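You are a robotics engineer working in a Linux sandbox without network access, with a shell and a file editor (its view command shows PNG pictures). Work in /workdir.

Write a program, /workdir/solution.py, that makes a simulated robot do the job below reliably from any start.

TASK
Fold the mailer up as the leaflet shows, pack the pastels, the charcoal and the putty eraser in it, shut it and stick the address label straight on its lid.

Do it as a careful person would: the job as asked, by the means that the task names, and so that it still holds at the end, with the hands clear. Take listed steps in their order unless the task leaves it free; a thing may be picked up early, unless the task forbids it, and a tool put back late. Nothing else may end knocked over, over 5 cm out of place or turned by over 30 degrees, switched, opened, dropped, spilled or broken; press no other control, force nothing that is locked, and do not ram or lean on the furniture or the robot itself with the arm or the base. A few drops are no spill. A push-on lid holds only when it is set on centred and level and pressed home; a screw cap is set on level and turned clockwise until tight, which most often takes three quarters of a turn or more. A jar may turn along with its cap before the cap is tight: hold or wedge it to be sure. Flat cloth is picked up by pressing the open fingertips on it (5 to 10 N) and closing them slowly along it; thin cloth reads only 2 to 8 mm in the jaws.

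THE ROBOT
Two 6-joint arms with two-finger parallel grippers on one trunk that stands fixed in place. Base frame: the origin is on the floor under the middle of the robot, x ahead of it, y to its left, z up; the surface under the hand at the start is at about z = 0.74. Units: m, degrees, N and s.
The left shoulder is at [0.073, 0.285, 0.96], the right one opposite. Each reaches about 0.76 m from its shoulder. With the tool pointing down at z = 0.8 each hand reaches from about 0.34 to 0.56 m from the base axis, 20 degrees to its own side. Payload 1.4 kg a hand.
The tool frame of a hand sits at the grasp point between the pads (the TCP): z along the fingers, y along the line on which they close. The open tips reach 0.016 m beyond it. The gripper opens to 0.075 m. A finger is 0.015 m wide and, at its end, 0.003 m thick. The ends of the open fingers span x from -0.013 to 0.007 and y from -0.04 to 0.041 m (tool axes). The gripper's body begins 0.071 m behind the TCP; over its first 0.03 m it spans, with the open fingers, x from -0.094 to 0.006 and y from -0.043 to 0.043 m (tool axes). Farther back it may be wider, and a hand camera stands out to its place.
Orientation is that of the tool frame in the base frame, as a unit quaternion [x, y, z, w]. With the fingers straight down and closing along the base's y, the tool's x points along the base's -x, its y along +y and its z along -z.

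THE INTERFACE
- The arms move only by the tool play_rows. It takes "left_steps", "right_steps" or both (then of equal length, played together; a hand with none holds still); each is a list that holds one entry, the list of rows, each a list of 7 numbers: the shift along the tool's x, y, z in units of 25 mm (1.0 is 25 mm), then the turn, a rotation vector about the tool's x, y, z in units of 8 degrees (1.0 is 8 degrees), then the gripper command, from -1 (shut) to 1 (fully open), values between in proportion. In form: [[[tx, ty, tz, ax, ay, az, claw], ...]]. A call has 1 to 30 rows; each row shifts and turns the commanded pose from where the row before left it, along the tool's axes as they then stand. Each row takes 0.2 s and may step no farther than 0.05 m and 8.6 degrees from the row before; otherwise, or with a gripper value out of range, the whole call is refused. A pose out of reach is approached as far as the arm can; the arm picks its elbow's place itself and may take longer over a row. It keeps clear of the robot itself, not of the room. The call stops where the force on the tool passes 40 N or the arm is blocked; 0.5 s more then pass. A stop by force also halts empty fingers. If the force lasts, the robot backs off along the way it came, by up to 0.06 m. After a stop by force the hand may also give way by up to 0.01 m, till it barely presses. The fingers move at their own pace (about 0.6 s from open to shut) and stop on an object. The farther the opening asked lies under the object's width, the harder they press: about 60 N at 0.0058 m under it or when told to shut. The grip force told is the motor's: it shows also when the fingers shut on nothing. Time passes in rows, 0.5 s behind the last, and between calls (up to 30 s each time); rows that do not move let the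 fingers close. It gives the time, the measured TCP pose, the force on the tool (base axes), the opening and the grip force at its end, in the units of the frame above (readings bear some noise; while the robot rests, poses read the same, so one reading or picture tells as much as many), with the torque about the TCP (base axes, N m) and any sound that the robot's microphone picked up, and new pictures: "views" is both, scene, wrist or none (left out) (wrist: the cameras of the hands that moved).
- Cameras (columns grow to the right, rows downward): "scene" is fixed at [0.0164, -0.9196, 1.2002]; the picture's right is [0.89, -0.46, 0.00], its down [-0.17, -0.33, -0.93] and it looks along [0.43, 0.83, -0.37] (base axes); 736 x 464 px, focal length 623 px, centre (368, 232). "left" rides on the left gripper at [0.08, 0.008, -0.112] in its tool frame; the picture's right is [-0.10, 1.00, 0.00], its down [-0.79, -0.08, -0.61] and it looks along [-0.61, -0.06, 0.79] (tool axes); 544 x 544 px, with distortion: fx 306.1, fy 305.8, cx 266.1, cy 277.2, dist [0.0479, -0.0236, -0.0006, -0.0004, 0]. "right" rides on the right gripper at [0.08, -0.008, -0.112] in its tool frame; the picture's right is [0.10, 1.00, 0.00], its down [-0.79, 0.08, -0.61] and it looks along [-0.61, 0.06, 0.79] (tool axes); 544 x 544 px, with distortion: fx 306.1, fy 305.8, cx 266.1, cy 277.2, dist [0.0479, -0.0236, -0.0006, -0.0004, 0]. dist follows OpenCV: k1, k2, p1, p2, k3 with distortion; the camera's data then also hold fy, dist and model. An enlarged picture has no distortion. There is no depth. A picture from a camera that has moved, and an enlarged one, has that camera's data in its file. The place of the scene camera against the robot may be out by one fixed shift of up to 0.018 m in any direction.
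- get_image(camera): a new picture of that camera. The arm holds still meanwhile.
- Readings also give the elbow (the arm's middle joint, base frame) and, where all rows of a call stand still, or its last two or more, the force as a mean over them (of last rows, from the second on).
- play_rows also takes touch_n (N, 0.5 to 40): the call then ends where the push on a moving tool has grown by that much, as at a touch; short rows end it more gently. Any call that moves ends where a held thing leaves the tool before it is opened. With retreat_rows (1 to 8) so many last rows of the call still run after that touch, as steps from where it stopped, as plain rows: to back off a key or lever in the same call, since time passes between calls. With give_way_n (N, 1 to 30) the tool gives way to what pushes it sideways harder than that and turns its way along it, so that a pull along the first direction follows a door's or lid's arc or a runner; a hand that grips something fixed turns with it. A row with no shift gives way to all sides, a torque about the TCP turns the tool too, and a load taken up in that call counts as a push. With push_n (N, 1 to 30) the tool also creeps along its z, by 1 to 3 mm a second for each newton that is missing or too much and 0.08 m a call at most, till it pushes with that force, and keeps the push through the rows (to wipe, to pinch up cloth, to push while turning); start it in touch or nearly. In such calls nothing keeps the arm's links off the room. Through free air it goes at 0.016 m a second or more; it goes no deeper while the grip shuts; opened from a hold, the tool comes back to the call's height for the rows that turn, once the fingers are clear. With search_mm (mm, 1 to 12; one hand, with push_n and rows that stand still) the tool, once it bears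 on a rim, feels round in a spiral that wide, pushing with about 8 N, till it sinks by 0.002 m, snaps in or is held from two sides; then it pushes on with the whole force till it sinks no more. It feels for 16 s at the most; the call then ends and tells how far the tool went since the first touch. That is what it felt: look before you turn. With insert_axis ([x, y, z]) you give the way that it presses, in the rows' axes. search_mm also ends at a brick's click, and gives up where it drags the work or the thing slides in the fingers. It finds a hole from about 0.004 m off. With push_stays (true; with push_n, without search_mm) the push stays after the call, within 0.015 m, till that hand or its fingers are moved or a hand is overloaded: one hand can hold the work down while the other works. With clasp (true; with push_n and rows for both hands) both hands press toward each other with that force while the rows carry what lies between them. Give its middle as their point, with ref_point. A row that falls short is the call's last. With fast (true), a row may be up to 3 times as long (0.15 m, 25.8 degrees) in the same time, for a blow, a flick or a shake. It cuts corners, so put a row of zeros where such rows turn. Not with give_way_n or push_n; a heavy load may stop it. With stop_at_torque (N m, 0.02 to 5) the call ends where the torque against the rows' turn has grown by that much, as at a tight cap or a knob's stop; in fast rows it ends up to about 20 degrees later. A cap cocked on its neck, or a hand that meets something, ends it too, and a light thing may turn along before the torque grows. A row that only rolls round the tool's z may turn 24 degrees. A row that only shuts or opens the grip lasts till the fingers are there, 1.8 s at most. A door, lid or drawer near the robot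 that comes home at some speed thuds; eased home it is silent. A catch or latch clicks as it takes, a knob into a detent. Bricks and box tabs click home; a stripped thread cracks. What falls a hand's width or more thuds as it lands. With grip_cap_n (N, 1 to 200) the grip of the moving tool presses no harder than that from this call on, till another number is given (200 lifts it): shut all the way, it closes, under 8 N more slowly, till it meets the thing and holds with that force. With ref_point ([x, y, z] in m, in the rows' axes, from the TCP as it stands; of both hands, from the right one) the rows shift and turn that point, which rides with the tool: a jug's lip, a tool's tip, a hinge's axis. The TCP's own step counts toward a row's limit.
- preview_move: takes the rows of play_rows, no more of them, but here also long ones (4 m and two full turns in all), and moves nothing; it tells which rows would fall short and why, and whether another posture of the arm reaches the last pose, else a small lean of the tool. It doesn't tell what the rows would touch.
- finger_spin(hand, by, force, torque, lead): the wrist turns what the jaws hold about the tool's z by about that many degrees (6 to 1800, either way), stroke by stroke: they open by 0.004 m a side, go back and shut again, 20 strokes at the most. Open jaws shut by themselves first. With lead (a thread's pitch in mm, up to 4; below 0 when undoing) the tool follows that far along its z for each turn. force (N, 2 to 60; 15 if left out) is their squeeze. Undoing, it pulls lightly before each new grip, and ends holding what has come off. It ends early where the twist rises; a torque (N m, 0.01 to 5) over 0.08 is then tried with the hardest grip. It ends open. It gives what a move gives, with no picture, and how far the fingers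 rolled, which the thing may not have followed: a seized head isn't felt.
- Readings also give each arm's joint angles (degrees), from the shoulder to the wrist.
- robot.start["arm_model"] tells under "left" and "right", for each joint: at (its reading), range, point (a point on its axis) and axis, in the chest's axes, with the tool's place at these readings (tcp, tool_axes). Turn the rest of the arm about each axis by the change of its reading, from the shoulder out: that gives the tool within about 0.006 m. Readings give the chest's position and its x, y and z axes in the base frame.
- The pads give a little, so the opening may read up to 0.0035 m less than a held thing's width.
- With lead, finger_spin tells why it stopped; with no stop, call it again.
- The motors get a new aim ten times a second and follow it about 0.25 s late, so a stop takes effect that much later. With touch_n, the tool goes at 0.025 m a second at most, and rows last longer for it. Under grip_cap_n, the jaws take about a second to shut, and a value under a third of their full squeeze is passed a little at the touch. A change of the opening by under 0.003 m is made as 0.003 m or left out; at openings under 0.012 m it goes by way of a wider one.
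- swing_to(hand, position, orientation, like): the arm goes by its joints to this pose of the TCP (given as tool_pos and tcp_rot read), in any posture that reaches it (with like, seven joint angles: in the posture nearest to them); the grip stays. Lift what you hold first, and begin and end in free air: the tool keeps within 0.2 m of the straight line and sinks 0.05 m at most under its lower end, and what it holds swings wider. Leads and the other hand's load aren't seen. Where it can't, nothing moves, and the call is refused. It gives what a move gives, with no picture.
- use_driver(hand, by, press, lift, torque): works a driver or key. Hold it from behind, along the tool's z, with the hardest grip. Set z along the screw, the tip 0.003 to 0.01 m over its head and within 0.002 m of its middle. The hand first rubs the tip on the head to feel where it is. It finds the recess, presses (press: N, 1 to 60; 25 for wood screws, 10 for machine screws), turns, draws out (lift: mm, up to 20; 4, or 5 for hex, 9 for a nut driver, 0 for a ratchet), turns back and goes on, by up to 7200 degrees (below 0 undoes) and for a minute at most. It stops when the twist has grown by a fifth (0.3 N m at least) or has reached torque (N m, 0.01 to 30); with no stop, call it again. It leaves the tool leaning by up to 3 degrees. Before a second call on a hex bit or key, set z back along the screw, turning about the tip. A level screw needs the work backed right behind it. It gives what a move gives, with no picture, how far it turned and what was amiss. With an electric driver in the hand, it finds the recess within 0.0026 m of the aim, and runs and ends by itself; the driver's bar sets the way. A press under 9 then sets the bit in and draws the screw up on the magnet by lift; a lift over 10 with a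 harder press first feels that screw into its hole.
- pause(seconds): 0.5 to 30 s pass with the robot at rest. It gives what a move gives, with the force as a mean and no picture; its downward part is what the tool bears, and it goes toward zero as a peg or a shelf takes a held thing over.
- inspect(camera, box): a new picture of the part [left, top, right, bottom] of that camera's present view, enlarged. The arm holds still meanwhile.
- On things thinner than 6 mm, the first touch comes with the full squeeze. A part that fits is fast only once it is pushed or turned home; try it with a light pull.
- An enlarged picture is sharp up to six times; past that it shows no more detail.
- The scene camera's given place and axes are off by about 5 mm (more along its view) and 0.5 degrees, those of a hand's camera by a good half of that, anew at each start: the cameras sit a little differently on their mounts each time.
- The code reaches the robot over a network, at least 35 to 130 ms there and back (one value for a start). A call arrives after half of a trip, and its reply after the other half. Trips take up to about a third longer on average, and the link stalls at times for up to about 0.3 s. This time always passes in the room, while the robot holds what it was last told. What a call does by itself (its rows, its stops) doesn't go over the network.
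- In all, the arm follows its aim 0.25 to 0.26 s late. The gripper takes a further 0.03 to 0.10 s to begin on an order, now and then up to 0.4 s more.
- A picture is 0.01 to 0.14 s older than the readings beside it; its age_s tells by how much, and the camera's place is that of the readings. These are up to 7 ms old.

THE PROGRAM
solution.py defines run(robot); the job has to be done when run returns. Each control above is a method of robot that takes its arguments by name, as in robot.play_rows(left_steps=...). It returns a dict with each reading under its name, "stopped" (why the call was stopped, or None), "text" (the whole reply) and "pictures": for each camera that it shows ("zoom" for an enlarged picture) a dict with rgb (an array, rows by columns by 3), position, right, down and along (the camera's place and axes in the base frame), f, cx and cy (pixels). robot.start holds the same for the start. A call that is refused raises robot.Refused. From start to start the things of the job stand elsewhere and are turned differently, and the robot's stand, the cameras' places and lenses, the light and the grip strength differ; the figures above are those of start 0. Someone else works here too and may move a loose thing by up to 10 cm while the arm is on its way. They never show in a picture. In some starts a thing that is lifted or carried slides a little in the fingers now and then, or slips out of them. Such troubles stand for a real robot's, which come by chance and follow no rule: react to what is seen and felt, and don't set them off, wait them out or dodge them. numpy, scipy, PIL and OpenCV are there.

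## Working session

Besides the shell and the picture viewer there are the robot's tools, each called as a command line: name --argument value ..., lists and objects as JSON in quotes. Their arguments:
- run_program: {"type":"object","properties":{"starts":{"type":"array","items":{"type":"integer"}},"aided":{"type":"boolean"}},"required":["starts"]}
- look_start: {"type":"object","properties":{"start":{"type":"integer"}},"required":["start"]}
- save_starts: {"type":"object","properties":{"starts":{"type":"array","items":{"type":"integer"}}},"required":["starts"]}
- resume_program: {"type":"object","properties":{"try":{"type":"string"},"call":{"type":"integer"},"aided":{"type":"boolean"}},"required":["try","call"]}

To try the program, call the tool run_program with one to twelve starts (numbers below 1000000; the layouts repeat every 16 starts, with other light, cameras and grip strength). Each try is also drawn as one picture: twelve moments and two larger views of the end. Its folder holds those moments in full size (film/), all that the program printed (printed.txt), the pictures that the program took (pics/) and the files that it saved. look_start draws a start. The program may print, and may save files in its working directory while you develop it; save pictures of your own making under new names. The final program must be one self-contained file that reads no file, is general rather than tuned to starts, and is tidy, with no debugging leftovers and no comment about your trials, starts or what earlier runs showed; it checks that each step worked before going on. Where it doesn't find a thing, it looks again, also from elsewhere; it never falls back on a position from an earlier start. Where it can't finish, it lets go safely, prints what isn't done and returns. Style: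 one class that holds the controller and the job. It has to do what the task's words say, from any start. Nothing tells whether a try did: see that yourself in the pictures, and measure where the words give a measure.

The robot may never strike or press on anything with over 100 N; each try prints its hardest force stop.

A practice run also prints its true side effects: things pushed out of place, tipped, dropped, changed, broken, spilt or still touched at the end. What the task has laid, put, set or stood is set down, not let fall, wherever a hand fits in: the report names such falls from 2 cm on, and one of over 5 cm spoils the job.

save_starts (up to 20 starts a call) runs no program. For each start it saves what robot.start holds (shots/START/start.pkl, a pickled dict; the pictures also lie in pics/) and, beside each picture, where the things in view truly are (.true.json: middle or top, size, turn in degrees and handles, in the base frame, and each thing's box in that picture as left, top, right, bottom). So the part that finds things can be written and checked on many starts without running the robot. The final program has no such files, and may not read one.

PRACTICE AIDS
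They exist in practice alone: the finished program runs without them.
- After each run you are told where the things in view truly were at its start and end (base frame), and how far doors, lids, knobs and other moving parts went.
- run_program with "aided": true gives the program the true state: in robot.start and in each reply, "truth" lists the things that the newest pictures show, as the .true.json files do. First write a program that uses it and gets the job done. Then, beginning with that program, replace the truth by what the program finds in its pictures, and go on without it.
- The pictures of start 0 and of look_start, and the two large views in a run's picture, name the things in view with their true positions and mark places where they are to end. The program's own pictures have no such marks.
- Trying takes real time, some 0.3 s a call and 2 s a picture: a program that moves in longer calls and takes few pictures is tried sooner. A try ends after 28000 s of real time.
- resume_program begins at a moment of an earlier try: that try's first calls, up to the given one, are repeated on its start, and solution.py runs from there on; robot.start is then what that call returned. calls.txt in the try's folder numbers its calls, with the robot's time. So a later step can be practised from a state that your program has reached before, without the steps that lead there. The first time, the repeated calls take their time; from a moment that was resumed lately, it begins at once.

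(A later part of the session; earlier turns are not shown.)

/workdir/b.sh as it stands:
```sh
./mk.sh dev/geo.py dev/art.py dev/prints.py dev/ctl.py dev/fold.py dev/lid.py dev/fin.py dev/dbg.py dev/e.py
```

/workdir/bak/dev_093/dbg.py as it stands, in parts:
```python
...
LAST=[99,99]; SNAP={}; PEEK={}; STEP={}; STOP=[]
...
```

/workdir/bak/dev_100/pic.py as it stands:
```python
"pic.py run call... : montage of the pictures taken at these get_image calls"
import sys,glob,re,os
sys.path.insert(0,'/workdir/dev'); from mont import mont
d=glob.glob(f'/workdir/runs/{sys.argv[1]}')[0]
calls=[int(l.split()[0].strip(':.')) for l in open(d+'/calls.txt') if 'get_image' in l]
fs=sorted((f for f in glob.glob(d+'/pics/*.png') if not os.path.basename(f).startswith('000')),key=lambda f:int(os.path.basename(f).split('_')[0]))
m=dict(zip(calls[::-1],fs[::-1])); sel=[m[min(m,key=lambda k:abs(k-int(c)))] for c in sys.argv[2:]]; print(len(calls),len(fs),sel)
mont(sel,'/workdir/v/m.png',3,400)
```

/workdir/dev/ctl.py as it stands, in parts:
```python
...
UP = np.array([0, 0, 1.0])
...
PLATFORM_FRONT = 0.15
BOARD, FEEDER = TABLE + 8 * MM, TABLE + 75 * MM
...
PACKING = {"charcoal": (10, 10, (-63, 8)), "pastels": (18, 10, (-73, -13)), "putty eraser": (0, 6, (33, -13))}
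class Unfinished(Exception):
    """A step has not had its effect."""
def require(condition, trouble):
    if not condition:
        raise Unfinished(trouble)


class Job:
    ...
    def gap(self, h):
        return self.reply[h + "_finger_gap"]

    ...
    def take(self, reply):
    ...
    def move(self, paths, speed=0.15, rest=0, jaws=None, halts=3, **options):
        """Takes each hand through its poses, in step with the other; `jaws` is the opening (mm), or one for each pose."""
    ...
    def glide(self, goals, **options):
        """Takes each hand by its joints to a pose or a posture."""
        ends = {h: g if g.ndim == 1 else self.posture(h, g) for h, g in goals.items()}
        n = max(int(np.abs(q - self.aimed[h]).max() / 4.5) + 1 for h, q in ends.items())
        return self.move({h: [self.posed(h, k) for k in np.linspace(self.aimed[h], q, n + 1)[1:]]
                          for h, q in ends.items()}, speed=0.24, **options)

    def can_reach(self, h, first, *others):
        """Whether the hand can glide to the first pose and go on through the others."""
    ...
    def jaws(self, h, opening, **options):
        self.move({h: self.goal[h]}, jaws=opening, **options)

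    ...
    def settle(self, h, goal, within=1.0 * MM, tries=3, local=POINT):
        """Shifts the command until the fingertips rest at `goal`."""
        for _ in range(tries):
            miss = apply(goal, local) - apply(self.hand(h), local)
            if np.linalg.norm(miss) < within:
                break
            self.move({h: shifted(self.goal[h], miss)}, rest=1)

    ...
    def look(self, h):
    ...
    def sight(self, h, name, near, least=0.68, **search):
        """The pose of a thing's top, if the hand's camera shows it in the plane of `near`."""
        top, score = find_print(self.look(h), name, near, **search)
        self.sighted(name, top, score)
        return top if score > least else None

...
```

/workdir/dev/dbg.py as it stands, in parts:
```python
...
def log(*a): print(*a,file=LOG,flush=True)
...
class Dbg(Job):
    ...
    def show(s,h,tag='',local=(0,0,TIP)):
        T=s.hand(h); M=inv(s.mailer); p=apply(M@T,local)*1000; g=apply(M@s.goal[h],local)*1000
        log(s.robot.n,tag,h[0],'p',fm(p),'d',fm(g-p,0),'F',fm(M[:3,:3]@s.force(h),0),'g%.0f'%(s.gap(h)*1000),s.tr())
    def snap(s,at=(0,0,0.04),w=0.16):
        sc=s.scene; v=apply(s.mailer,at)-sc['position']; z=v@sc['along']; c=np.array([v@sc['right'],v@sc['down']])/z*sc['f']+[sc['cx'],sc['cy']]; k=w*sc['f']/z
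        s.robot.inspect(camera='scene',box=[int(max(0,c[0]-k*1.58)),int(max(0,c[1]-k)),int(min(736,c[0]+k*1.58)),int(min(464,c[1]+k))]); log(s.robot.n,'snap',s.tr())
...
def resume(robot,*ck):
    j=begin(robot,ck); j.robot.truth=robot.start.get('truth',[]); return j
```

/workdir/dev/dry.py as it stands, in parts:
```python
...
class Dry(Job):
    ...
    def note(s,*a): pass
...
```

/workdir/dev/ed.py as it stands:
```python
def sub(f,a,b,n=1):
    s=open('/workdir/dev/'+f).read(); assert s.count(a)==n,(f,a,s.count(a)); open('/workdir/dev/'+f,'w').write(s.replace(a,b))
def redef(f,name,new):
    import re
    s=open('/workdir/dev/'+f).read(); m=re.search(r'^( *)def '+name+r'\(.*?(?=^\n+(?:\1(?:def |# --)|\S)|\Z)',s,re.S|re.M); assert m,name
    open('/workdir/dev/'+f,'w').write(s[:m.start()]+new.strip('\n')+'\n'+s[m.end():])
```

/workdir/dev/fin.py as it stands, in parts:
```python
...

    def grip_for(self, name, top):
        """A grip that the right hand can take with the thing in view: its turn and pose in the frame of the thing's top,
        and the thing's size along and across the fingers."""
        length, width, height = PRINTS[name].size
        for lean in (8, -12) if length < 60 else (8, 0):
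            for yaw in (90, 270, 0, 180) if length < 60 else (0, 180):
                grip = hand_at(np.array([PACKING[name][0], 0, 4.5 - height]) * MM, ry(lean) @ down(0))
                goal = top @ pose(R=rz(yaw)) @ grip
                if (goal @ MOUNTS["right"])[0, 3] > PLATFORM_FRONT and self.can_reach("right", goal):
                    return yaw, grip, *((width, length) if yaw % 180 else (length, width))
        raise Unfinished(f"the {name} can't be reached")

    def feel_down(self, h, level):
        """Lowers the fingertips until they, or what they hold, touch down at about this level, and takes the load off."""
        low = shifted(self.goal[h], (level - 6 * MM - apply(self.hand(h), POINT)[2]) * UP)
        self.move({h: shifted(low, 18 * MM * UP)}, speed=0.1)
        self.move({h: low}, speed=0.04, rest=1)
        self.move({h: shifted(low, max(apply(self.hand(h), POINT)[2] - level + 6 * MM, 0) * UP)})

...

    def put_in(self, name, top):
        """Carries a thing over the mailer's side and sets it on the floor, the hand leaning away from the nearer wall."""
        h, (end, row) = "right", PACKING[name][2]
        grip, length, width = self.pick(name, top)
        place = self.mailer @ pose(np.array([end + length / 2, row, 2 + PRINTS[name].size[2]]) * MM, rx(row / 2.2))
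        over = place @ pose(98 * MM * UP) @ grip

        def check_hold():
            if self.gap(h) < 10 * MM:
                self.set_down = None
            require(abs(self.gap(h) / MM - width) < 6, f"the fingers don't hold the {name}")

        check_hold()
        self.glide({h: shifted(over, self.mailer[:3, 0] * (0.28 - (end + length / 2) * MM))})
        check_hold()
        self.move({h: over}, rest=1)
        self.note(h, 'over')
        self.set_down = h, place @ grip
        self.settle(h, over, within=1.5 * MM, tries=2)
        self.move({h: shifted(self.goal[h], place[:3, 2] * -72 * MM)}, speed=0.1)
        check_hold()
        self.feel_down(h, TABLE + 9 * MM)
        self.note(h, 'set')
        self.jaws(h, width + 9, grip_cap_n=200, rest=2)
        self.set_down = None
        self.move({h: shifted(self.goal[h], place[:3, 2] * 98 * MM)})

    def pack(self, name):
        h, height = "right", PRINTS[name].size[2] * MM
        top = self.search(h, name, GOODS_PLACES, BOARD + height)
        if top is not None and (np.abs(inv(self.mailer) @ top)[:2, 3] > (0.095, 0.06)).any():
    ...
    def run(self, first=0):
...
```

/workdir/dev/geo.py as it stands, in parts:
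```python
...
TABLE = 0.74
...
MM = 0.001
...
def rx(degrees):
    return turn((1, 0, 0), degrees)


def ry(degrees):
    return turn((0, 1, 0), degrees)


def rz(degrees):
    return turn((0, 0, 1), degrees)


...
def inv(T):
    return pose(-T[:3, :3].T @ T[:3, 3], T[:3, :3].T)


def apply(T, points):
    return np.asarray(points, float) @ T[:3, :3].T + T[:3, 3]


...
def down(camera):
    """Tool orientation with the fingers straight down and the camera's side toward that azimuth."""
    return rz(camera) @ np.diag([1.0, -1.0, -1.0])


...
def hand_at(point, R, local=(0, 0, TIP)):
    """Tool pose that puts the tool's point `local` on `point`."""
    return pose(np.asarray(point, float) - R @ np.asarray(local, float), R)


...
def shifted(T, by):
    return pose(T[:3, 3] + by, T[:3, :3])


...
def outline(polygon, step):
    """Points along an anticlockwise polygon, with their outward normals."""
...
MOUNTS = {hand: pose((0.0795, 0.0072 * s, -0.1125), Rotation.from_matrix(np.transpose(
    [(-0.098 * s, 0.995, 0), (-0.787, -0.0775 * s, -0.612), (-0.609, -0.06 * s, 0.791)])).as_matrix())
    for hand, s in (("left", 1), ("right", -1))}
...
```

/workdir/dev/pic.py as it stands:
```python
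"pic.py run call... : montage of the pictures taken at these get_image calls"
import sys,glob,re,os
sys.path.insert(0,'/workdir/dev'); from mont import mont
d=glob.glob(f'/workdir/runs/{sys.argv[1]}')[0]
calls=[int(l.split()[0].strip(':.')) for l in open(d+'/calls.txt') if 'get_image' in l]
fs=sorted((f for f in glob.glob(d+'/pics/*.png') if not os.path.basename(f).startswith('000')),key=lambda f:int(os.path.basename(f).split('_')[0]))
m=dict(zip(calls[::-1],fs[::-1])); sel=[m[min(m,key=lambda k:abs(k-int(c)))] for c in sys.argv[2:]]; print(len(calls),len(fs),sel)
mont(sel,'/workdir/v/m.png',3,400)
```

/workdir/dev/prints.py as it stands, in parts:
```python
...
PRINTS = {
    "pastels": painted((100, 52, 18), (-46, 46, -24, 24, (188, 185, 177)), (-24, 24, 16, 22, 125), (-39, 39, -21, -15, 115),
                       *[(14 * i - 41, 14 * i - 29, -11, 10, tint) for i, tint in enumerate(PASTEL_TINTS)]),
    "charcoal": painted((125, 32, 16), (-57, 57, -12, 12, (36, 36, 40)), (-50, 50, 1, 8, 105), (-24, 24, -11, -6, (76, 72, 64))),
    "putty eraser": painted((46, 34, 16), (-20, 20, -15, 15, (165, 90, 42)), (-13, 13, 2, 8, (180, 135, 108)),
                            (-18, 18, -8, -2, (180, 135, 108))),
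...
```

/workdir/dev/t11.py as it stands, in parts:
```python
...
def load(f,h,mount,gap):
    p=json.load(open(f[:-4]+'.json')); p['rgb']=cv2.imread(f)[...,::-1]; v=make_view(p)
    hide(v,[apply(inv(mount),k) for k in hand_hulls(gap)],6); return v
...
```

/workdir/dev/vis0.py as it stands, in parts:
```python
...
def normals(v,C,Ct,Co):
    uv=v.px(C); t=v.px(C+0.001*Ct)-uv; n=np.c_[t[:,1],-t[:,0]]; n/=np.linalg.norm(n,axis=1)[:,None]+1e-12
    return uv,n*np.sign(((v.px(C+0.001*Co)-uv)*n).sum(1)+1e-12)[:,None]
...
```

```bash
cd /workdir && python3 dev/pic.py 100_start9 394 398 && cat dev/prints.py && cat dev/items.py | head -30; grep -n "SIGHT" runs/100_start19/log.txt runs/100_start8/log.txt runs/100_start15/log.txt | grep putty | cut -c1-140
```

```text
61 61 ['/workdir/runs/100_start9/pics/444_right.png', '/workdir/runs/100_start9/pics/448_right.png']


# ---------------------------------------------------------------- the goods and the label in a picture

def painted(size, *patches):
    """A thing's size and its top's print at one pixel a millimetre; a patch is its x and y bounds and its colour."""
    xs, ys = (np.arange(*patches[0][i:i + 2]) + 0.5 for i in (0, 2))
    image = np.zeros((len(ys), len(xs), 3), "f4")
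    for left, right, near, far, colour in patches:
        image[np.ix_((ys > near) & (ys < far), (xs > left) & (xs < right))] = colour
    return SimpleNamespace(size=np.array(size, float), corner=np.array(patches[0][0:3:2]),
                           image=np.log(cv2.GaussianBlur(image, (0, 0), 2.8, sigmaY=1.8) + 12))


PASTEL_TINTS = [(190, 182, 158), (190, 165, 48), (188, 125, 134), (185, 90, 37), (142, 37, 34), (72, 43, 32)]
PRINTS = {
    "pastels": painted((100, 52, 18), (-46, 46, -24, 24, (188, 185, 177)), (-24, 24, 16, 22, 125), (-39, 39, -21, -15, 115),
                       *[(14 * i - 41, 14 * i - 29, -11, 10, tint) for i, tint in enumerate(PASTEL_TINTS)]),
    "charcoal": painted((125, 32, 16), (-57, 57, -12, 12, (36, 36, 40)), (-50, 50, 1, 8, 105), (-24, 24, -11, -6, (76, 72, 64))),
    "putty eraser": painted((46, 34, 16), (-20, 20, -15, 15, (165, 90, 42)), (-13, 13, 2, 8, (180, 135, 108)),
                            (-18, 18, -8, -2, (180, 135, 108))),
    "label": painted((76, 114, 0), (-44, 44, -52, 62, 50), (-44, 44, -52, -26, 120), (-38, 38, -57, 57, 190),
                     (-26, 26, -44, -22, 110), (-31, 31, -11, -5, (175, 125, 125)), (-31, 29, 6, 35, 165), (-32, 14, 42, 49, 140)),
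}


def likeness(seen, stencil):
    """How well (up to 1) the stencil fits at each place, whatever shade or glare spreads over it."""
    rows, columns = stencil.shape[:2]
    v, u = np.mgrid[-1:1:rows * 1j, -1:1:columns * 1j].reshape(2, -1)
    slopes = np.linalg.qr(np.c_[u ** 0, u, v, u * u])[0].T[1:].reshape(-1, rows, columns).astype("f4")
    pattern = stencil - stencil.mean((0, 1)) - sum(k * (k * stencil.mean(2)).sum() for k in slopes)[..., None]
    overlap = cv2.matchTemplate(np.ascontiguousarray(seen[..., :3]), pattern, cv2.TM_CCORR)
    mean, square = (cv2.blur(im, (columns, rows), anchor=(0, 0))[:len(overlap), :len(overlap[0])] for im in (seen, seen ** 2))
    energy = (square - mean ** 2)[..., :3].sum(2) * rows * columns
    energy -= 3 * sum(cv2.matchTemplate(seen[..., :3].mean(2), k, cv2.TM_CCORR) ** 2 for k in slopes)
    tint = mean[..., :3] - stencil.mean((0, 1))
    unlike = 0.6 * np.ptp(tint, axis=2) + 0.3 * np.maximum(np.abs(tint[..., 1]) - 0.3, 0) + (mean[..., 3] < 0.8)
    return 2 * overlap / (energy + (pattern ** 2).sum()) - unlike


def find_print(view, name, near, reach=200, swing=180):
    """Where a thing's printed top lies in the plane of the pose `near`, and how well (up to 1) the picture shows it."""
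    top, soft = PRINTS[name], np.dstack([cv2.GaussianBlur(view.colour, (0, 0), 0.9), view.valid])
    for cell, reach, turns in ((2, reach, np.arange(-swing, swing, 6)), (1, 5, np.arange(-5, 5.1, 0.5))):
        stencil, found = cv2.resize(top.image, None, fx=1 / cell, fy=1 / cell, interpolation=cv2.INTER_AREA), []
        gx, gy = np.meshgrid(*(np.arange(-reach, reach + n * cell, cell) + cell / 2 + c
                               for n, c in zip(stencil.shape[1::-1], top.corner)))
        grid = np.stack([gx, gy, 0 * gx], -1).reshape(-1, 3) * MM
        for angle in turns:
            T = near @ pose(R=rz(angle))
            seen = sample(soft, project(view, apply(inv(view.T) @ T, grid)).reshape(*gx.shape, 2))
            seen = cv2.GaussianBlur(seen, (0, 0), 2.5 / cell, sigmaY=1.3 / cell)
            seen[..., :3] = np.log(seen[..., :3] + 12) * seen[..., 3:] + stencil.mean((0, 1)) * (1 - seen[..., 3:])
            _, best, _, at = cv2.minMaxLoc(likeness(seen, stencil))
            found.append((best, T @ pose(np.r_[np.multiply(at, cell) - reach, 0] * MM)))
        best, near = max(found, key=lambda item: item[0])
    return near, best


def fit_label(view, guesses, spread, free=114):
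    """The label's pose near one of the guesses, if the pale rim of its `free` length (mm) shows there."""
    p, n = outline(np.array([(-38, -57), (38, -57), (38, 57), (-38, 57)]) * MM, 3 * MM)
    p, n = (np.c_[k, np.zeros(len(k))][p[:, 1] > (56.9 - free) * MM] for k in (p, n))
    red, most, best = np.log(view.colour[..., 0] + 12), 25, None
    for guess in guesses:
        T0, x = inv(view.T) @ guess, np.zeros(6)
        for reach in (22, 14, 8, 4, 2):
            pixels, normals = edge_pixels(view, T0 @ twist(x), (p, np.cross((0, 0, 1), n), n))
            offset, strength = find_steps(red, pixels, normals, reach, -1)
            goal = pixels + offset[:, None] * normals
            beyond = np.max([sample(red, goal + k * normals) for k in (3, 5, 7, 9)], 0)
            use = (strength > 0.2) & (beyond < sample(red, goal - 2 * normals) - 0.15) & (sample(view.valid, goal) > 0.5)
            if use.sum() < 20:
                break
            x, _, r = solve(lambda x: ((project(view, apply(T0 @ twist(x), p[use])) - goal[use]) * normals[use]).sum(1),
                            x, np.zeros(6), spread, reach * 0.5)
        else:
            if (np.abs(r) < 1.5).sum() > most:
                most, best = (np.abs(r) < 1.5).sum() + 2, guess @ twist(x)
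    return best
IT={}
for s in range(16):
    for f in glob.glob(f'/workdir/shots/{s}/pics/*.true.json'):
        for k in json.load(open(f))['things']:
            if k['name'] in('pastels','charcoal','putty eraser','picking board','mailer leaflet'): IT.setdefault(s,{})[k['name']]=(*k['centre'][:2],k['yaw'])
runs/100_start19/log.txt:160:412 SIGHT putty eraser 0.91 370,-332,-90 true 362,-336,756,-91,0
runs/100_start19/log.txt:161:416 SIGHT putty eraser 0.19 379,-338,-106 true 413,-357,756,-90,0
runs/100_start19/log.txt:164:424 SIGHT putty eraser 0.92 419,-353,-88 true 413,-357,756,-90,0
runs/100_start19/log.txt:165:428 SIGHT putty eraser 0.87 422,-352,-89 true 413,-357,756,-90,0
runs/100_start19/log.txt:170:451 SIGHT putty eraser 0.75 375,-57,-1 true 371,-61,751,-2,0
runs/100_start8/log.txt:146:351 SIGHT putty eraser 0.86 351,-272,-118 true 341,-271,756,-118,0
runs/100_start8/log.txt:147:355 SIGHT putty eraser 0.20 364,-291,-119 true 389,-306,756,-118,0
runs/100_start8/log.txt:150:363 SIGHT putty eraser 0.89 398,-309,-118 true 389,-306,756,-118,0
runs/100_start8/log.txt:151:367 SIGHT putty eraser 0.80 402,-310,-116 true 389,-306,756,-118,0
runs/100_start8/log.txt:156:389 SIGHT putty eraser 0.71 374,-50,-2 true 363,-49,751,-1,0
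runs/100_start15/log.txt:164:402 SIGHT putty eraser 0.28 393,-389,-176 true 246,-356,756,-79,0
runs/100_start15/log.txt:165:404 SIGHT putty eraser 0.91 236,-358,-78 true 246,-356,756,-79,0
runs/100_start15/log.txt:166:408 SIGHT putty eraser 0.91 241,-359,-78 true 246,-356,756,-79,0
runs/100_start15/log.txt:171:431 SIGHT putty eraser 0.68 383,-59,91 true 391,-58,751,91,0
```

View /workdir/v/m.png

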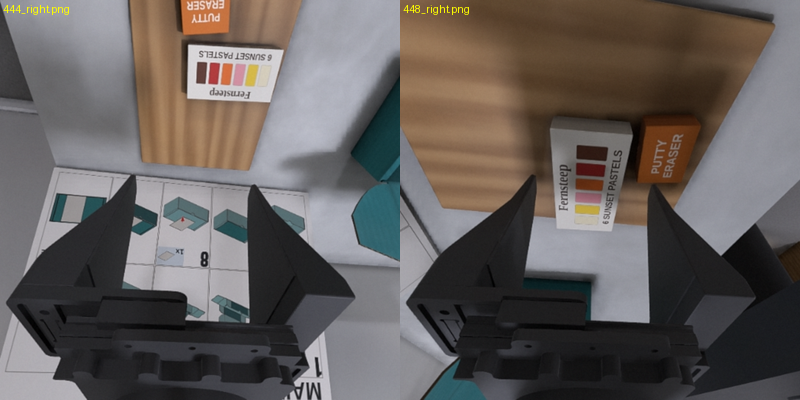

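```bash
cd /workdir && grep -H "TROUBLE stopped" runs/08[5-9]_*/log.txt runs/09*_*/log.txt runs/100*/log.txt | sed 's/(the readings.*one//' | cut -c1-220; echo; for d in runs/100_* runs/095_*; do echo $d $(awk '/===== 2/{p=1} /===== 3/{p=0} p' $d/log.txt | grep -E "pinned|pried|held" | sed 's/M(.*)//' | awk '{print $2,$3,$5,"F",$9,$10,$11}' | tr '\n' '|'); done | cut -c1-230; sed -n '/^def hand_hulls/,/^$/p;/^def outline/,/^$/p;/^def hand_at/,/^$/p;/^def down/,/^$/p;/^def inside/,/^$/p' dev/geo.py dev/art.py
```

```text
runs/085_start1/log.txt:58 TROUBLE stopped in row 2 (left hand): the force on the tool passed its limit at 62 N  ['front_wall:1270', 'withdraw:1133', 'move:806', 'after_halt:819', 'require:688']
runs/085_start4/log.txt:81 TROUBLE stopped in row 8 (left hand): the force on the tool passed its limit at 40 N  ['front_wall:1269', 'pry:1082', 'turning:1937', 'turning:1127', 'move:806', 'after_halt:819', 'require:688'
runs/085_start5/log.txt:275 TROUBLE stopped in row 11 (right hand): the arm was blocked; the commanded pose is now the measured one ['side:1463', 'prop:1361', 'move:806', 'after_halt:819', 'require:688']
runs/085_start8/log.txt:54 TROUBLE stopped in row 8 (left hand): the force on the tool passed its limit at 50 N  ['front_wall:1269', 'pry:1082', 'turning:1937', 'turning:1127', 'move:806', 'after_halt:819', 'require:688'
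runs/085_start8/log.txt:258 TROUBLE stopped in row 23 (right hand): the force on the tool passed its limit at 43 N (the readings are from after the stop); the commanded pose is now the measured on ['side:1475', 'side_wal
runs/093_start15/log.txt:430 TROUBLE stopped in row 7 (right hand): the force on the tool passed its limit at 40 N  ['let_go:1871', 'move:811', 'after_halt:824', 'require:693']
runs/093_start4/log.txt:62 TROUBLE stopped in row 1 (left hand): the force on the tool passed its limit at 40 N  ['front_wall:1290', 'pry:1085', 'jaws:860', 'move:811', 'after_halt:824', 'require:693']
runs/100_start9/log.txt:90 TROUBLE stopped in row 14 (left hand): the force on the tool passed its limit at 62 N  ['front_wall:1301', 'pry:1103', 'turning:2033', 'turning:1153', 'move:819', 'after_halt:832', 'require:701
runs/100_start9/log.txt:403 TROUBLE stopped in row 4 (right hand): the force on the tool passed its limit at 40 N  ['pack:1771', 'put_in:1743', 'pick:1732', 'feel_down:1718', 'move:819', 'after_halt:832', 'require:701']
runs/100_start9/log.txt:421 TROUBLE stopped in row 4 (right hand): the force on the tool passed its limit at 42 N  ['pack:1771', 'put_in:1743', 'pick:1732', 'feel_down:1718', 'move:819', 'after_halt:832', 'require:701']
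runs/100_start9/log.txt:439 TROUBLE stopped in row 4 (right hand): the force on the tool passed its limit at 46 N  ['pack:1771', 'put_in:1743', 'pick:1732', 'feel_down:1718', 'move:819', 'after_halt:832', 'require:701']

runs/100_start0 pinned r 43.6,-66.2,-6.4 F 4,-1,29 g70 |pried r 44.0,-61.3,-2.6 F -2,0,27 g67 front=39|held r 37.6,-87.7,21.1 F -2,1,28 g67 |
runs/100_start10 pinned l -46.5,-64.4,-6.9 F -2,2,31 g72 |pried l -45.4,-59.5,-2.6 F 3,1,23 g67 front=39|held l -38.5,-86.4,21.5 F 3,1,25 g67 |
runs/100_start12 pinned l -44.9,-65.7,-4.7 F -2,1,31 g70 |pried l -44.3,-61.4,-1.1 F 2,2,26 g67 front=39|held l -37.5,-87.5,22.5 F 3,1,26 g67 |
runs/100_start14 pinned l -45.4,-64.7,-6.1 F -3,-5,31 g71 |pried l -44.8,-58.4,-2.0 F 4,0,26 g68 front=40|held l -38.2,-84.9,21.6 F 3,2,24 g68 |
runs/100_start15 pinned l -45.6,-67.7,-5.7 F -3,-1,28 g69 |pried l -45.7,-60.1,-2.0 F 2,1,28 g68 front=39|held l -39.1,-86.2,21.0 F 3,2,25 g68 |
runs/100_start19 pinned l -45.1,-68.0,-5.3 F -1,0,22 g67 |pried l -44.5,-62.3,-1.3 F 2,2,28 g67 front=40|held l -37.9,-87.4,21.4 F 1,3,30 g67 |
runs/100_start2 pinned r 40.4,-67.7,-5.6 F 0,2,25 g67 |pried r 39.3,-62.4,-1.2 F -2,3,30 g67 front=39|held r 32.8,-87.2,21.3 F -1,3,29 g67 |
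runs/100_start21 pinned l -46.4,-67.7,-5.5 F -3,-0,24 g67 |pried l -45.4,-62.6,-0.6 F 1,-0,29 g67 front=39|held l -38.9,-87.7,22.1 F 1,1,29 g67 |
runs/100_start23 pinned r 46.3,-64.6,-6.5 F 1,-1,26 g70 |pried r 45.4,-59.5,-3.4 F -4,0,26 g67 front=40|held r 38.9,-85.8,20.2 F -3,1,26 g67 |
runs/100_start4 pinned l -44.5,-66.9,-5.4 F -1,-0,31 g70 |pried l -44.7,-60.6,-1.4 F 3,1,24 g67 front=39|held l -38.1,-86.7,22.0 F 3,1,25 g67 |
runs/100_start8 pinned l -46.1,-62.3,-5.5 F -2,-2,27 g72 |pried l -42.6,-54.9,-1.9 F 1,0,27 g67 front=40|held l -36.2,-81.7,22.1 F 1,0,26 g67 |
runs/100_start9 pinned l -46.0,-66.1,-5.2 F -3,1,30 g70 |
runs/095_start10 pinned l -47.9,-66.3,-6.9 F -4,-3,32 g69 |pried l -47.0,-60.9,-2.5 F 2,1,28 g68 front=39|held l -40.1,-86.9,20.9 F 3,1,27 g68 |
runs/095_start12 pinned l -45.0,-66.9,-4.8 F -1,0,29 g70 |pried l -43.6,-57.7,-5.5 F 1,3,24 g53 front=2|pinned l -45.7,-64.5,-4.6 F -1,-0,27 g71 |pried l -44.9,-61.2,-1.7 F 2,2,27 g67 front=42|held l -38.3,-87.4,22.2 F 1,2,26 g67 
runs/095_start15 pinned l -45.9,-67.0,-5.9 F -0,-0,26 g71 |pried l -46.5,-60.8,-2.3 F 1,3,27 g68 front=39|held l -39.8,-87.5,21.2 F 2,2,25 g68 |
runs/095_start17 pinned l -44.5,-67.9,-5.1 F -1,1,30 g69 |pried l -45.4,-62.3,-1.4 F 2,3,28 g66 front=39|held l -38.8,-88.1,21.8 F 2,3,27 g66 |
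runs/095_start20 pinned l -44.4,-64.7,-4.3 F -1,-2,24 g71 |pried l -43.6,-59.4,-1.3 F 3,2,26 g68 front=40|held l -37.0,-85.7,22.5 F 2,1,24 g67 |
runs/095_start21 pinned l -46.9,-63.1,-5.2 F -3,3,26 g72 |pried l -45.3,-57.9,-1.3 F 3,-0,26 g67 front=39|held l -38.6,-84.8,23.0 F 2,-0,25 g67 |
runs/095_start23 pinned r 47.1,-63.7,-7.2 F 1,-2,29 g71 |pried r 45.2,-57.6,-2.4 F -4,0,24 g67 front=41|held r 38.8,-84.0,21.4 F -4,0,24 g67 |
runs/095_start25 pinned l -46.1,-65.8,-5.5 F -1,2,26 g71 |pried l -46.4,-60.0,-1.9 F 3,1,25 g67 front=40|held l -40.1,-87.0,21.8 F 4,2,24 g67 |
runs/095_start32 pinned r 46.1,-66.7,-6.9 F 2,-0,33 g69 |pried r 45.7,-61.5,-2.5 F -4,2,24 g68 front=39|held r 39.2,-87.7,21.0 F -3,4,26 g68 |
runs/095_start34 pinned r 45.3,-68.2,-4.6 F 1,1,26 g67 |pried r 45.0,-62.2,-0.9 F -3,2,29 g67 front=39|held r 38.6,-86.8,21.7 F -2,2,29 g67 |
runs/095_start38 pinned l -45.5,-64.9,-5.2 F -4,-4,34 g70 |pried l -44.7,-59.0,-1.3 F 1,2,24 g67 front=39|held l -38.4,-85.3,22.3 F 3,2,26 g67 |
runs/095_start43 pinned l -47.0,-63.2,-6.3 F -4,-2,30 g72 |pried l -46.3,-59.3,-2.4 F 4,3,24 g67 front=40|held l -39.7,-86.2,21.9 F 3,3,24 g67 |
def down(camera):
    """Tool orientation with the fingers straight down and the camera's side toward that azimuth."""
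    return rz(camera) @ np.diag([1.0, -1.0, -1.0])

def hand_at(point, R, local=(0, 0, TIP)):
    """Tool pose that puts the tool's point `local` on `point`."""
    return pose(np.asarray(point, float) - R @ np.asarray(local, float), R)

def inside(polygon, points):
    a, b = polygon, np.roll(polygon, -1, 0)
    x, y = points[:, :1], points[:, 1:2]
    crossing = (b[:, 0] - a[:, 0]) * (y - a[:, 1]) / (b[:, 1] - a[:, 1] + 1e-12) + a[:, 0]
    return (((a[:, 1] > y) != (b[:, 1] > y)) & (x < crossing)).sum(1) % 2 == 1

def outline(polygon, step):
    """Points along an anticlockwise polygon, with their outward normals."""
    points, normals = [], []
    for a, b in zip(polygon, np.roll(polygon, -1, 0)):
        length, along = np.linalg.norm(b - a), unit(b - a)
        n = int(round((length - 2 * MM) / step))
        for i in range(n):
            points.append(a + along * (MM + (length - 2 * MM) * (i + 0.5) / n))
            normals.append((along[1], -along[0]))
    return np.array(points), np.array(normals)

def hand_hulls(gap):
    return [(hull + (0, gap / 2, 0)) * (1, s, 1) for hull in FINGER_HULLS for s in (1, -1)] + [PALM_HULL]
```

```bash
cd /workdir && sed -n '86,96p' runs/100_start9/calls.txt | cut -c1-250; cat > /tmp/q.py <<'E'
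import pickle,glob,sys,re
import numpy as np
np.set_printoptions(precision=1,suppress=True,linewidth=200)
for d in sorted(glob.glob('/workdir/runs/100_*')):
    L=open(d+'/log.txt').read().split('===== 3')[0]
    for tag in ('lifted','pried'):
        m=re.findall(r'(\d+) %s (\w)'%tag,L)
        if m:
            n,h=m[0]; h={'l':'left','r':'right'}[h]
            s=pickle.load(open(f'{d}/ck_c{n}.pkl','rb'))[1]
            print(d[-8:],tag,h,np.array(s['reply'][h+'_joint angles']),np.array(s['reply'][h+'_elbow'])*1000,end=' | ')
    print()
E
python3 /tmp/q.py; python3 -c "
import pickle
s=pickle.load(open('/workdir/shots/0/start.pkl','rb'))
print([j['range'] for j in s['arm_model']['left']['joints']] if 'joints' in s['arm_model']['left'] else s['arm_model']['left'])"
```

```text
86 157.1 s play_rows
87 157.8 s play_rows
88 164.6 s play_rows
89 166.0 s play_rows
90 169.6 s play_rows
91 171.3 s play_rows
92 172.1 s play_rows
93 173.9 s play_rows
94 177.5 s play_rows
95 178.2 s swing_to
96 179.0 s swing_to
0_start0 lifted right [ 43.1  25.2   0.  129.7  11.   68.6 -42.5] [ 157.  -209.1 1199.1] | 0_start0 pried right [ 32.4  48.    0.   94.2  55.7  50.  -55.7] [ 243. -184. 1137.] | 
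_start10 lifted left [ 48.4  30.4   0.  121.2  14.1  71.8 -38.5] [ 161.9  184.9 1188. ] | _start10 pried left [ 37.   51.2   0.   87.1  56.1  49.3 -51. ] [ 239.9  164.  1124.8] | 
_start12 lifted left [ 43.4  25.4   0.  129.9  10.7  72.1 -44.2] [ 156.9  207.8 1198. ] | _start12 pried left [ 32.5  47.7   0.   94.7  55.3  52.7 -57.6] [ 241.   183.9 1138.1] | 
_start14 lifted left [ 32.7  20.9   0.  137.2  11.9  66.3 -51. ] [ 155.9  238.1 1206.9] | _start14 pried left [ 22.4  45.2   0.  100.6  58.   50.7 -64.5] [ 251.8  221.1 1145.9] | 
_start15 lifted left [ 43.2  23.9   0.  131.9   9.6  70.1 -43.5] [ 152.8  212.8 1201. ] | _start15 pried left [ 31.9  46.4   0.   97.   53.5  51.4 -57.6] [ 239.1  188.1 1142. ] | 
_start19 lifted left [ 33.2  19.7   0.  139.1  12.3  67.5 -51.6] [ 151.1  240.1 1207.8] | _start19 pried left [ 24.1  44.7   0.  101.9  58.9  54.1 -64.5] [ 247.8  215.9 1147.9] | 
0_start2 lifted right [ 35.8  20.5   0.  137.9  12.1  66.  -52.2] [ 151.  -233.9 1207. ] | 0_start2 pried right [ 26.1  45.2   0.  101.1  58.4  51.1 -65.5] [ 246.2 -209.1 1146. ] | 
_start21 lifted left [ 42.3  26.4   0.  128.9  14.3  70.3 -43.6] [ 162.2  208.1 1197. ] | _start21 pried left [ 31.   48.    0.   94.7  58.   50.1 -57. ] [ 245.   189.1 1137. ] | 
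_start23 lifted right [ 41.9  24.5   0.  130.8  11.7  68.  -42.3] [ 156.  -213.8 1199.9] | _start23 pried right [ 30.9  47.5   0.   95.   56.5  49.2 -56. ] [ 244.  -189.9 1137.9] | 
0_start4 lifted left [ 33.3  21.2   0.  136.4  12.7  67.3 -54. ] [ 156.1  237.  1206.1] | 0_start4 pried left [ 23.8  45.2   0.  100.5  57.6  53.1 -66.9] [ 250.1  215.9 1146. ] | 
0_start8 lifted left [ 32.1  23.1   0.  134.3  18.2  68.8 -52.1] [ 165.1  234.  1202.9] | 0_start8 pried left [ 22.6  47.9   0.   96.2  65.8  53.5 -65. ] [ 258.9  217.1 1137. ] | 
0_start9 lifted left [ 41.3  25.3   0.  129.8  11.9  70.  -43.3] [ 160.1  211.7 1199.1] | 
{'at': [49.67, 28.1, 0.0, 74.54, 76.8, 90.21, 49.11], 'range': [[-148.0, 173.0], [-88.0, 118.0], [0.0, 0.0], [2.0, 175.0], [-88.0, 88.0], [2.0, 178.0], [-118.0, 118.0]], 'point': [[0.06, 0.3, -0.0409], [0.0729, 0.2847, 0.0], [0.0729, 0.2847, 0.0], [0.1534, 0.1899, 0.2329], [0.3166, -0.0023, 0.2378], [0.3427, -0.033, 0.1642], [0.3174, -0.003, 0.1285]], 'axis': [[0.0, 0.0, -1.0], [0.7624, 0.6471, 0.0], [0.0, 0.0, 0.0], [0.7624, 0.6471, 0.0], [0.7624, 0.6471, 0.0], [0.6471, -0.7623, 0.0097], [-0.0091, 0.005, 0.9999]], 'slides': [False, False, False, False, False, False, False], 'tcp': [0.2746, -0.0033, -0.0029], 'tool_axes': [[-0.9999, 0.0098, -0.0091], [0.0099, 0.9999, -0.0049], [0.0091, -0.005, -0.9999]]}
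```

```bash
cd /workdir && cat > dev/e.py <<'E'
def exp(robot):
    j=resume(robot,'100_start9','c89'); j.take(robot.start); j.show('left','after'); log(robot.start['text'][:900]); j.snap(w=0.2); j.look('left'); j.look('right')
E
./b.sh
```

```text
built
```

resume_program --try "100_start9" --call 90 --aided true

```text
start 9: the program ran to its end; ended at 170 s after 3 calls; force stops 1, the hardest at 62 N; side effects: kit mailer front is still touched; picture: runs/101_start9/film.png
truly, at the start (base frame, m): mailer middle [0.294, 0.007, 0.741], turned -96.0 degrees; pastels middle [0.463, -0.331, 0.757], turned -86.0 degrees; mailer inside top [0.298, 0.006, 0.743], turned -96.0 degrees; charcoal middle [0.388, -0.332, 0.756], turned -92.0 degrees; putty eraser middle [0.325, -0.344, 0.756], turned -81.0 degrees; label middle [0.348, 0.38, 0.815], turned -90.0 degrees; picking board middle [0.398, -0.332, 0.744], turned -89.0 degrees; mailer front wall middle [0.2, 0.016, 0.741], turned to -0.0 degrees (shut 90.0, open 0.0); mailer left outer wall middle [0.307, 0.14, 0.741], turned to -0.0 degrees (shut 90.0, open 0.0); mailer left front ear middle [0.213, 0.137, 0.741], turned to -0.0 degrees (shut 90.0, open 0.0); mailer left wall top middle [0.311, 0.179, 0.741], turned to 0.0 degrees (shut 90.0, open 0.0); mailer right inner wall middle [0.272, -0.203, 0.741], turned to 0.0 degrees (shut 90.0, open 0.0); mailer back wall middle [0.388, -0.003, 0.741], turned to -0.0 degrees (shut 90.0, open 0.0); mailer left back ear middle [0.398, 0.118, 0.741], turned to 0.0 degrees (shut 90.0, open 0.0); mailer right wall top middle [0.276, -0.165, 0.741], turned to 0.0 degrees (shut 90.0, open 0.0); mailer left inner wall middle [0.315, 0.217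, 0.741], turned to 0.0 degrees (shut 90.0, open 0.0)
truly, at the end (base frame, m): mailer middle [0.378, 0.032, 0.742], turned -90.0 degrees; pastels middle [0.463, -0.331, 0.757], turned -86.0 degrees; mailer inside top [0.382, 0.032, 0.743], turned -90.0 degrees; charcoal middle [0.388, -0.332, 0.756], turned -92.0 degrees; putty eraser middle [0.325, -0.344, 0.756], turned -81.0 degrees; label middle [0.348, 0.38, 0.815], turned -90.0 degrees; mailer front wall middle [0.285, 0.032, 0.749], turned to 12.8 degrees (shut 90.0, open 0.0); mailer left front ear middle [0.286, 0.154, 0.749], turned to 0.0 degrees (shut 90.0, open 0.0); mailer left outer wall middle [0.379, 0.166, 0.742], turned to 0.3 degrees (shut 90.0, open 0.0); mailer left wall top middle [0.379, 0.205, 0.742], turned to 0.1 degrees (shut 90.0, open 0.0); mailer right front ear middle [0.286, -0.089, 0.749], turned to 0.0 degrees (shut 90.0, open 0.0); mailer back wall middle [0.473, 0.032, 0.742], turned to -0.0 degrees (shut 90.0, open 0.0); mailer left inner wall middle [0.379, 0.243, 0.742], turned to -0.0 degrees (shut 90.0, open 0.0); mailer right outer wall middle [0.378, -0.102, 0.742], turned to 0.2 degrees (shut 90.0, open 0.0); mailer right wall top middle [0.378, -0.141, 0.742], turned to 0.1 degrees (shut 90.0, open 0.0); mailer right back ear middle [0.471, -0.089, 0.742], turned to 0.1 degrees (shut 90.0, open 0.0)
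truly, parts that move: mailer front wall turns from 90 (shut) to 0 (open) degrees: -0 at the start, -0 to 12.9 on the way, 12.8 at the end; mailer left outer wall turns from 90 (shut) to 0 (open) degrees: -0 at the start, -0 to 0.4 on the way, 0.3 at the end; mailer left front ear turns from 90 (shut) to 0 (open) degrees: -0 at the start, -0 to -0 on the way, 0 at the end; mailer left wall top turns from 90 (shut) to 0 (open) degrees: 0 at the start, 0 to 0.2 on the way, 0.1 at the end; mailer right inner wall turns from 90 (shut) to 0 (open) degrees: 0 at the start, 0 to 0 on the way, 0 at the end; mailer back wall turns from 90 (shut) to 0 (open) degrees: -0 at the start, -0 to -0 on the way, -0 at the end; mailer left back ear turns from 90 (shut) to 0 (open) degrees: 0 at the start, 0 to 0 on the way, 0 at the end; mailer right wall top turns from 90 (shut) to 0 (open) degrees: 0 at the start, 0 to 0.2 on the way, 0.1 at the end
```

```bash
cd /workdir && cut -c1-260 runs/101_start9/log.txt | head -24
```

```text
89 after l p -38.5,-84.1,23.7 d -19,-39,-29 F -1,5,7 g63 M(0.381,0.032,0.742,-90.0,t0) front=13
t: 169.6
left_tool_pos: [0.2984, 0.0729, 0.7744]
left_tcp_rot: [0.608, 0.708, -0.355, -0.064]
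left_wrist_force: [4.8, 0.6, 6.6]
left_ft_torque: [0.01, -0.29, 0.0]
left_finger_gap: 0.0633
left_finger_force: 0.1
left_joint angles: [30.3, 47.3, 0.0, 94.6, 55.8, 51.0, -57.3]
left_elbow: [0.245, 0.1919, 1.1389]
right_tool_pos: [0.3128, -0.3428, 0.9764]
right_tcp_rot: [-0.006, 1.0, 0.0, 0.019]
right_wrist_force: [-0.7, -0.3, -0.5]
right_ft_torque: [0.03, 0.0, 0.01]
right_finger_gap: 0.0
right_finger_force: 41.8
right_joint angles: [-8.3, 4.1, 0.0, 100.9, 72.9, 89.7, -9.0]
right_elbow: [0.098, -0.306, 1.223]
left joints allow a turn about the tool's z of: [60.0, -180.0]
chest position: [0.0001, -0.0, 0.96]
chest axes: [[1.0, 0.0, 0.0], [0.0, 1.0, 0.0], [0.0, 0.0, 1.0]]
stops so far: 1, the hardest at 62 N
stopped in row 14 (left hand): the force on the tool passed its limit at 62 N (the reading
90 snap M(0.38,0.032,0.742,-90.0,t0) 
```

```bash
cd /workdir && grep -n "FINGER_HULLS =" -A4 dev/*.py | head -8 | cut -c1-220; python3 --version; python3 - <<'E'
exec(open('dev/ed.py').read())
redef('fin.py','grip_for','''    def grip_for(self, name, top):
        """A grip that the right hand can take with the thing in view: its turn on the thing's top, the hand's pose in
        that turned frame, and the thing's size along and across the fingers."""
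        length, width, height = PRINTS[name].size
        for lean in (8, -12) if length < 60 else (8, 0):
            for yaw in (90, 270, 0, 180) if length < 60 else (0, 180):
                grip = SimpleNamespace(turn=pose(R=rz(yaw)), size=(width, length) if yaw % 180 else (length, width),
                                       pose=hand_at(np.array([PACKING[name][0], 0, 4.5 - height]) * MM, ry(lean) @ down(0)))
                goal = top @ grip.turn @ grip.pose
                if (goal @ MOUNTS["right"])[0, 3] > PLATFORM_FRONT and self.can_reach("right", goal):
                    return grip
        raise Unfinished(f"the {name} can't be reached")
''')
redef('fin.py','pick','''    def take_hold(self, name, top, grip, beyond=0.0):
        """Shuts the fingers on a thing's sides, so far (mm) `beyond` the grip's place, and gives the hand's pose."""
        h, relative = "right", grip.turn @ shifted(grip.pose, (beyond * MM, 0, 0))
        self.glide({h: shifted(top @ grip.turn @ grip.pose, 60 * MM * UP)}, jaws=75)
        self.move({h: shifted(self.goal[h], -32 * MM * UP)}, rest=2)
        top = self.sight(h, name, top, least=0.5, reach=20, swing=12)
        require(top is not None, f"the camera has lost the {name}")
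        self.move({h: shifted(top @ relative, 22 * MM * UP)}, jaws=grip.size[1] + 23, rest=1)
        self.settle(h, self.goal[h], within=1.5 * MM, tries=2)
        self.feel_down(h, BOARD)
        self.move({h: shifted(self.goal[h], 3 * MM * UP)})
        self.jaws(h, 0, grip_cap_n=PACKING[name][1], rest=7)
        self.note(h, 'gripped')
        return top @ relative

    def make_room(self, name, top, grip):
        """Where other goods lie too near a thing for the fingers, slides it away by a free end; gives its top's new pose."""
        h, (length, width), frame = "right", grip.size, top @ grip.turn @ pose((PACKING[name][0] * MM, 0, 0))
        others = {other: self.sight(h, other, top, reach=120) for other in PACKING if other != name}
        rims = np.vstack([np.empty((0, 3))] + [apply(inv(frame) @ T, rim(other)[0]) / MM
                                               for other, T in others.items() if T is not None])

        def room(beyond):
            near = rims[np.abs(rims[:, 0] - beyond + 3) < 15, 1]
            return np.array([np.min(s * near[s * near > 0] - width / 2, initial=48) for s in (-1, 1)])

        if room(0).min() > 19:
            return top
        places = np.linspace(2 - length / 2, length / 2 - 2, 30) - PACKING[name][0]
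        self.take_hold(name, top, grip, max(places, key=lambda beyond: min(room(beyond).min(), 20) - abs(beyond) / 100))
        aside = frame[:3, 1] * np.diff(room(0)) / 2 * MM
        self.move({h: shifted(self.goal[h], aside + 2 * MM * UP)}, speed=0.04, rest=1)
        self.note(h, 'aside')
        self.jaws(h, width + 9, grip_cap_n=200, rest=2)
        self.move({h: shifted(self.goal[h], 60 * MM * UP)})
        return shifted(top, aside)
''')
redef('fin.py','put_in','''    def put_in(self, name, top):
        """Carries a thing over the mailer's side and sets it on the floor, the hand leaning away from the nearer wall."""
        h, grip, (end, row) = "right", self.grip_for(name, top), PACKING[name][2]
        length, width = grip.size
        place = self.mailer @ pose(np.array([end + length / 2, row, 2 + PRINTS[name].size[2]]) * MM, rx(row / 2.2))
        over = place @ pose(98 * MM * UP) @ grip.pose

        def check_hold():
            if self.gap(h) < 10 * MM:
                self.set_down = None
            require(abs(self.gap(h) / MM - width) < 6, f"the fingers don't hold the {name}")

        around = self.take_hold(name, self.make_room(name, top, grip), grip)
        self.set_down = h, around
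        self.move({h: shifted(around, (TABLE + 0.12 - around[2, 3]) * UP)}, speed=0.1)
        check_hold()
        self.glide({h: shifted(over, self.mailer[:3, 0] * (0.28 - (end + length / 2) * MM))})
        check_hold()
        self.move({h: over}, rest=1)
        self.note(h, 'over')
        self.set_down = h, place @ grip.pose
        self.settle(h, over, within=1.5 * MM, tries=2)
        self.move({h: shifted(self.goal[h], place[:3, 2] * -72 * MM)}, speed=0.1)
        check_hold()
        self.feel_down(h, TABLE + 9 * MM)
        self.note(h, 'set')
        self.jaws(h, width + 9, grip_cap_n=200, rest=2)
        self.set_down = None
        self.move({h: shifted(self.goal[h], place[:3, 2] * 98 * MM)})
''')
sub('prints.py','''def fit_label(view, guesses, spread, free=114):''','''def rim(name):
    """Points round the edge of a thing's top, with their outward normals."""
    corners = np.array([(-1, -1), (1, -1), (1, 1), (-1, 1)]) * PRINTS[name].size[:2] / 2 * MM
    return [np.c_[k, np.zeros(len(k))] for k in outline(corners, 3 * MM)]


def fit_label(view, guesses, spread, free=114):''')
sub('prints.py','''    p, n = outline(np.array([(-38, -57), (38, -57), (38, 57), (-38, 57)]) * MM, 3 * MM)
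    p, n = (np.c_[k, np.zeros(len(k))][p[:, 1] > (56.9 - free) * MM] for k in (p, n))
''','''    p, n = rim("label")
    p, n = (k[p[:, 1] > (56.9 - free) * MM] for k in (p, n))
''')
E
cat > dev/e.py <<'E'
def exp(robot):
    j=resume(robot,'100_start9','10'); LAST[:]=12,3; j.run(10)
E
./b.sh; grep -n "rim\b" dev/geo.py dev/art.py dev/ctl.py dev/fold.py | head
```

```text
dev/geo.py:208:FINGER_HULLS = [np.array(hull) * MM for hull in (
dev/geo.py-209-    [(7, 0, 16), (7, 2, 16), (-7.5, 0, 16), (7, 6, -13), (-35, 0, -25), (7, 0, -30)],
dev/geo.py-210-    [(7, 6, -13), (7, 0, -13), (-35, 0, -25), (7, 26, -62), (7, 27, -82), (7, 0, -82), (-92, 0, -62), (-92, 25, -72)])]
dev/geo.py-211-PALM_HULL = np.array([(x, y, z) for x in (7, -70) for y in (-47, 47) for z in (-74, -125)]) * MM
dev/geo.py-212-WRIST_HULLS = [np.array([(x, y, z) for x in xs for y in (-w, w) for z in zs]) * MM
Python 3.13.15
built
dev/geo.py:184:    """Points on the rim of the flat blank and of its slots, with tangents and outward directions."""
dev/geo.py:351:    """The flat blank's pose in the camera's frame, its information, and the share of its rim that fits."""
dev/art.py:5:def build_rim():
dev/art.py:19:RIM = build_rim()
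dev/art.py:49:def shown_rim(view, T, angles):
dev/art.py:50:    """The rim's pixels and normals, and where on it the card's colour should be seen to end."""
dev/art.py:70:        pixels, normals, shown = shown_rim(view, T, angles)
dev/art.py:77:    """The mailer's place and crease angles, and the share of its rim that the picture shows there.
dev/art.py:105:        pixels, normals, shown = shown_rim(view, *state(x))
```

resume_program --try "100_start9" --call 380 --aided true

```text
start 9: the program ran to its end; ended at 994 s after 66 calls; force stops 4, the hardest at 62 N; side effects: kit eraser is still touched; picture: runs/102_start9/film.png
truly, at the start (base frame, m): mailer middle [0.294, 0.007, 0.741], turned -96.0 degrees; pastels middle [0.463, -0.331, 0.757], turned -86.0 degrees; mailer inside top [0.298, 0.006, 0.743], turned -96.0 degrees; charcoal middle [0.388, -0.332, 0.756], turned -92.0 degrees; putty eraser middle [0.325, -0.344, 0.756], turned -81.0 degrees; label middle [0.348, 0.38, 0.815], turned -90.0 degrees; picking board middle [0.398, -0.332, 0.744], turned -89.0 degrees; mailer front wall middle [0.2, 0.016, 0.741], turned to -0.0 degrees (shut 90.0, open 0.0); mailer left outer wall middle [0.307, 0.14, 0.741], turned to -0.0 degrees (shut 90.0, open 0.0); mailer left front ear middle [0.213, 0.137, 0.741], turned to -0.0 degrees (shut 90.0, open 0.0); mailer left wall top middle [0.311, 0.179, 0.741], turned to 0.0 degrees (shut 90.0, open 0.0); mailer right inner wall middle [0.272, -0.203, 0.741], turned to 0.0 degrees (shut 90.0, open 0.0); mailer back wall middle [0.388, -0.003, 0.741], turned to -0.0 degrees (shut 90.0, open 0.0); mailer left back ear middle [0.398, 0.118, 0.741], turned to 0.0 degrees (shut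 90.0, open 0.0); mailer right wall top middle [0.276, -0.165, 0.741], turned to 0.0 degrees (shut 90.0, open 0.0); mailer left inner wall middle [0.315, 0.217, 0.741], turned to 0.0 degrees (shut 90.0, open 0.0)
truly, at the end (base frame, m): mailer middle [0.403, 0.0, 0.741], turned -90.0 degrees; pastels middle [0.374, -0.306, 0.757], turned -86.0 degrees; mailer inside top [0.407, 0.0, 0.743], turned -90.0 degrees; charcoal middle [0.442, -0.001, 0.751], turned -89.0 degrees; putty eraser middle [0.323, -0.345, 0.756], turned -81.0 degrees; label middle [0.348, 0.38, 0.815], turned -90.0 degrees; picking board middle [0.398, -0.332, 0.744], turned -89.0 degrees; label feeder middle [0.374, 0.38, 0.777], turned -90.0 degrees; mailer right outer wall middle [0.403, -0.099, 0.777], turned to 89.6 degrees (shut 90.0, open 0.0); mailer right front ear middle [0.371, -0.096, 0.776], turned to 89.5 degrees (shut 90.0, open 0.0); mailer right wall top middle [0.403, -0.095, 0.813], turned to 89.0 degrees (shut 90.0, open 0.0); mailer right inner wall middle [0.403, -0.092, 0.778], turned to 90.4 degrees (shut 90.0, open 0.0); mailer right back ear middle [0.436, -0.095, 0.776], turned to 89.5 degrees (shut 90.0, open 0.0); mailer right lid wing middle [0.487, -0.113, 0.865], turned to 1.3 degrees (shut 90.0, open 0.0); mailer leaflet middle [0.635, -0.341, 0.873], turned -91.0 degrees; mailer left lid wing middle [0.486, 0.114, 0.865], turned to -0.4 degrees (shut 90.0, open 0.0)
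truly, parts that move: mailer front wall turns from 90 (shut) to 0 (open) degrees: -0 at the start, -0 to 154.4 on the way, 89.8 at the end; mailer left outer wall turns from 90 (shut) to 0 (open) degrees: -0 at the start, -0.2 to 90.3 on the way, 89.6 at the end; mailer left front ear turns from 90 (shut) to 0 (open) degrees: -0 at the start, -56.4 to 145.8 on the way, 89.5 at the end; mailer left wall top turns from 90 (shut) to 0 (open) degrees: 0 at the start, 0 to 94.3 on the way, 86 at the end; mailer right inner wall turns from 90 (shut) to 0 (open) degrees: 0 at the start, 0 to 106.9 on the way, 90.4 at the end; mailer back wall turns from 90 (shut) to 0 (open) degrees: -0 at the start, -0 to 148 on the way, 89.4 at the end; mailer left back ear turns from 90 (shut) to 0 (open) degrees: 0 at the start, -13.5 to 146.8 on the way, 89.5 at the end; mailer right wall top turns from 90 (shut) to 0 (open) degrees: 0 at the start, -0.4 to 99.3 on the way, 89 at the end
Trouble: the camera has lost the pastels
Trouble: stopped in row 4 (right hand): the force on the tool passed its limit at 42 N (the readings are from after the stop); the commanded pose is now the measured one
Trouble: stopped in row 4 (right hand): the force on the tool passed its limit at 46 N (the readings are from after the stop); the commanded pose is now the measured one
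Trouble: stopped in row 4 (right hand): the force on the tool passed its limit at 46 N (the readings are from after the stop); the commanded pose is now the measured one
```

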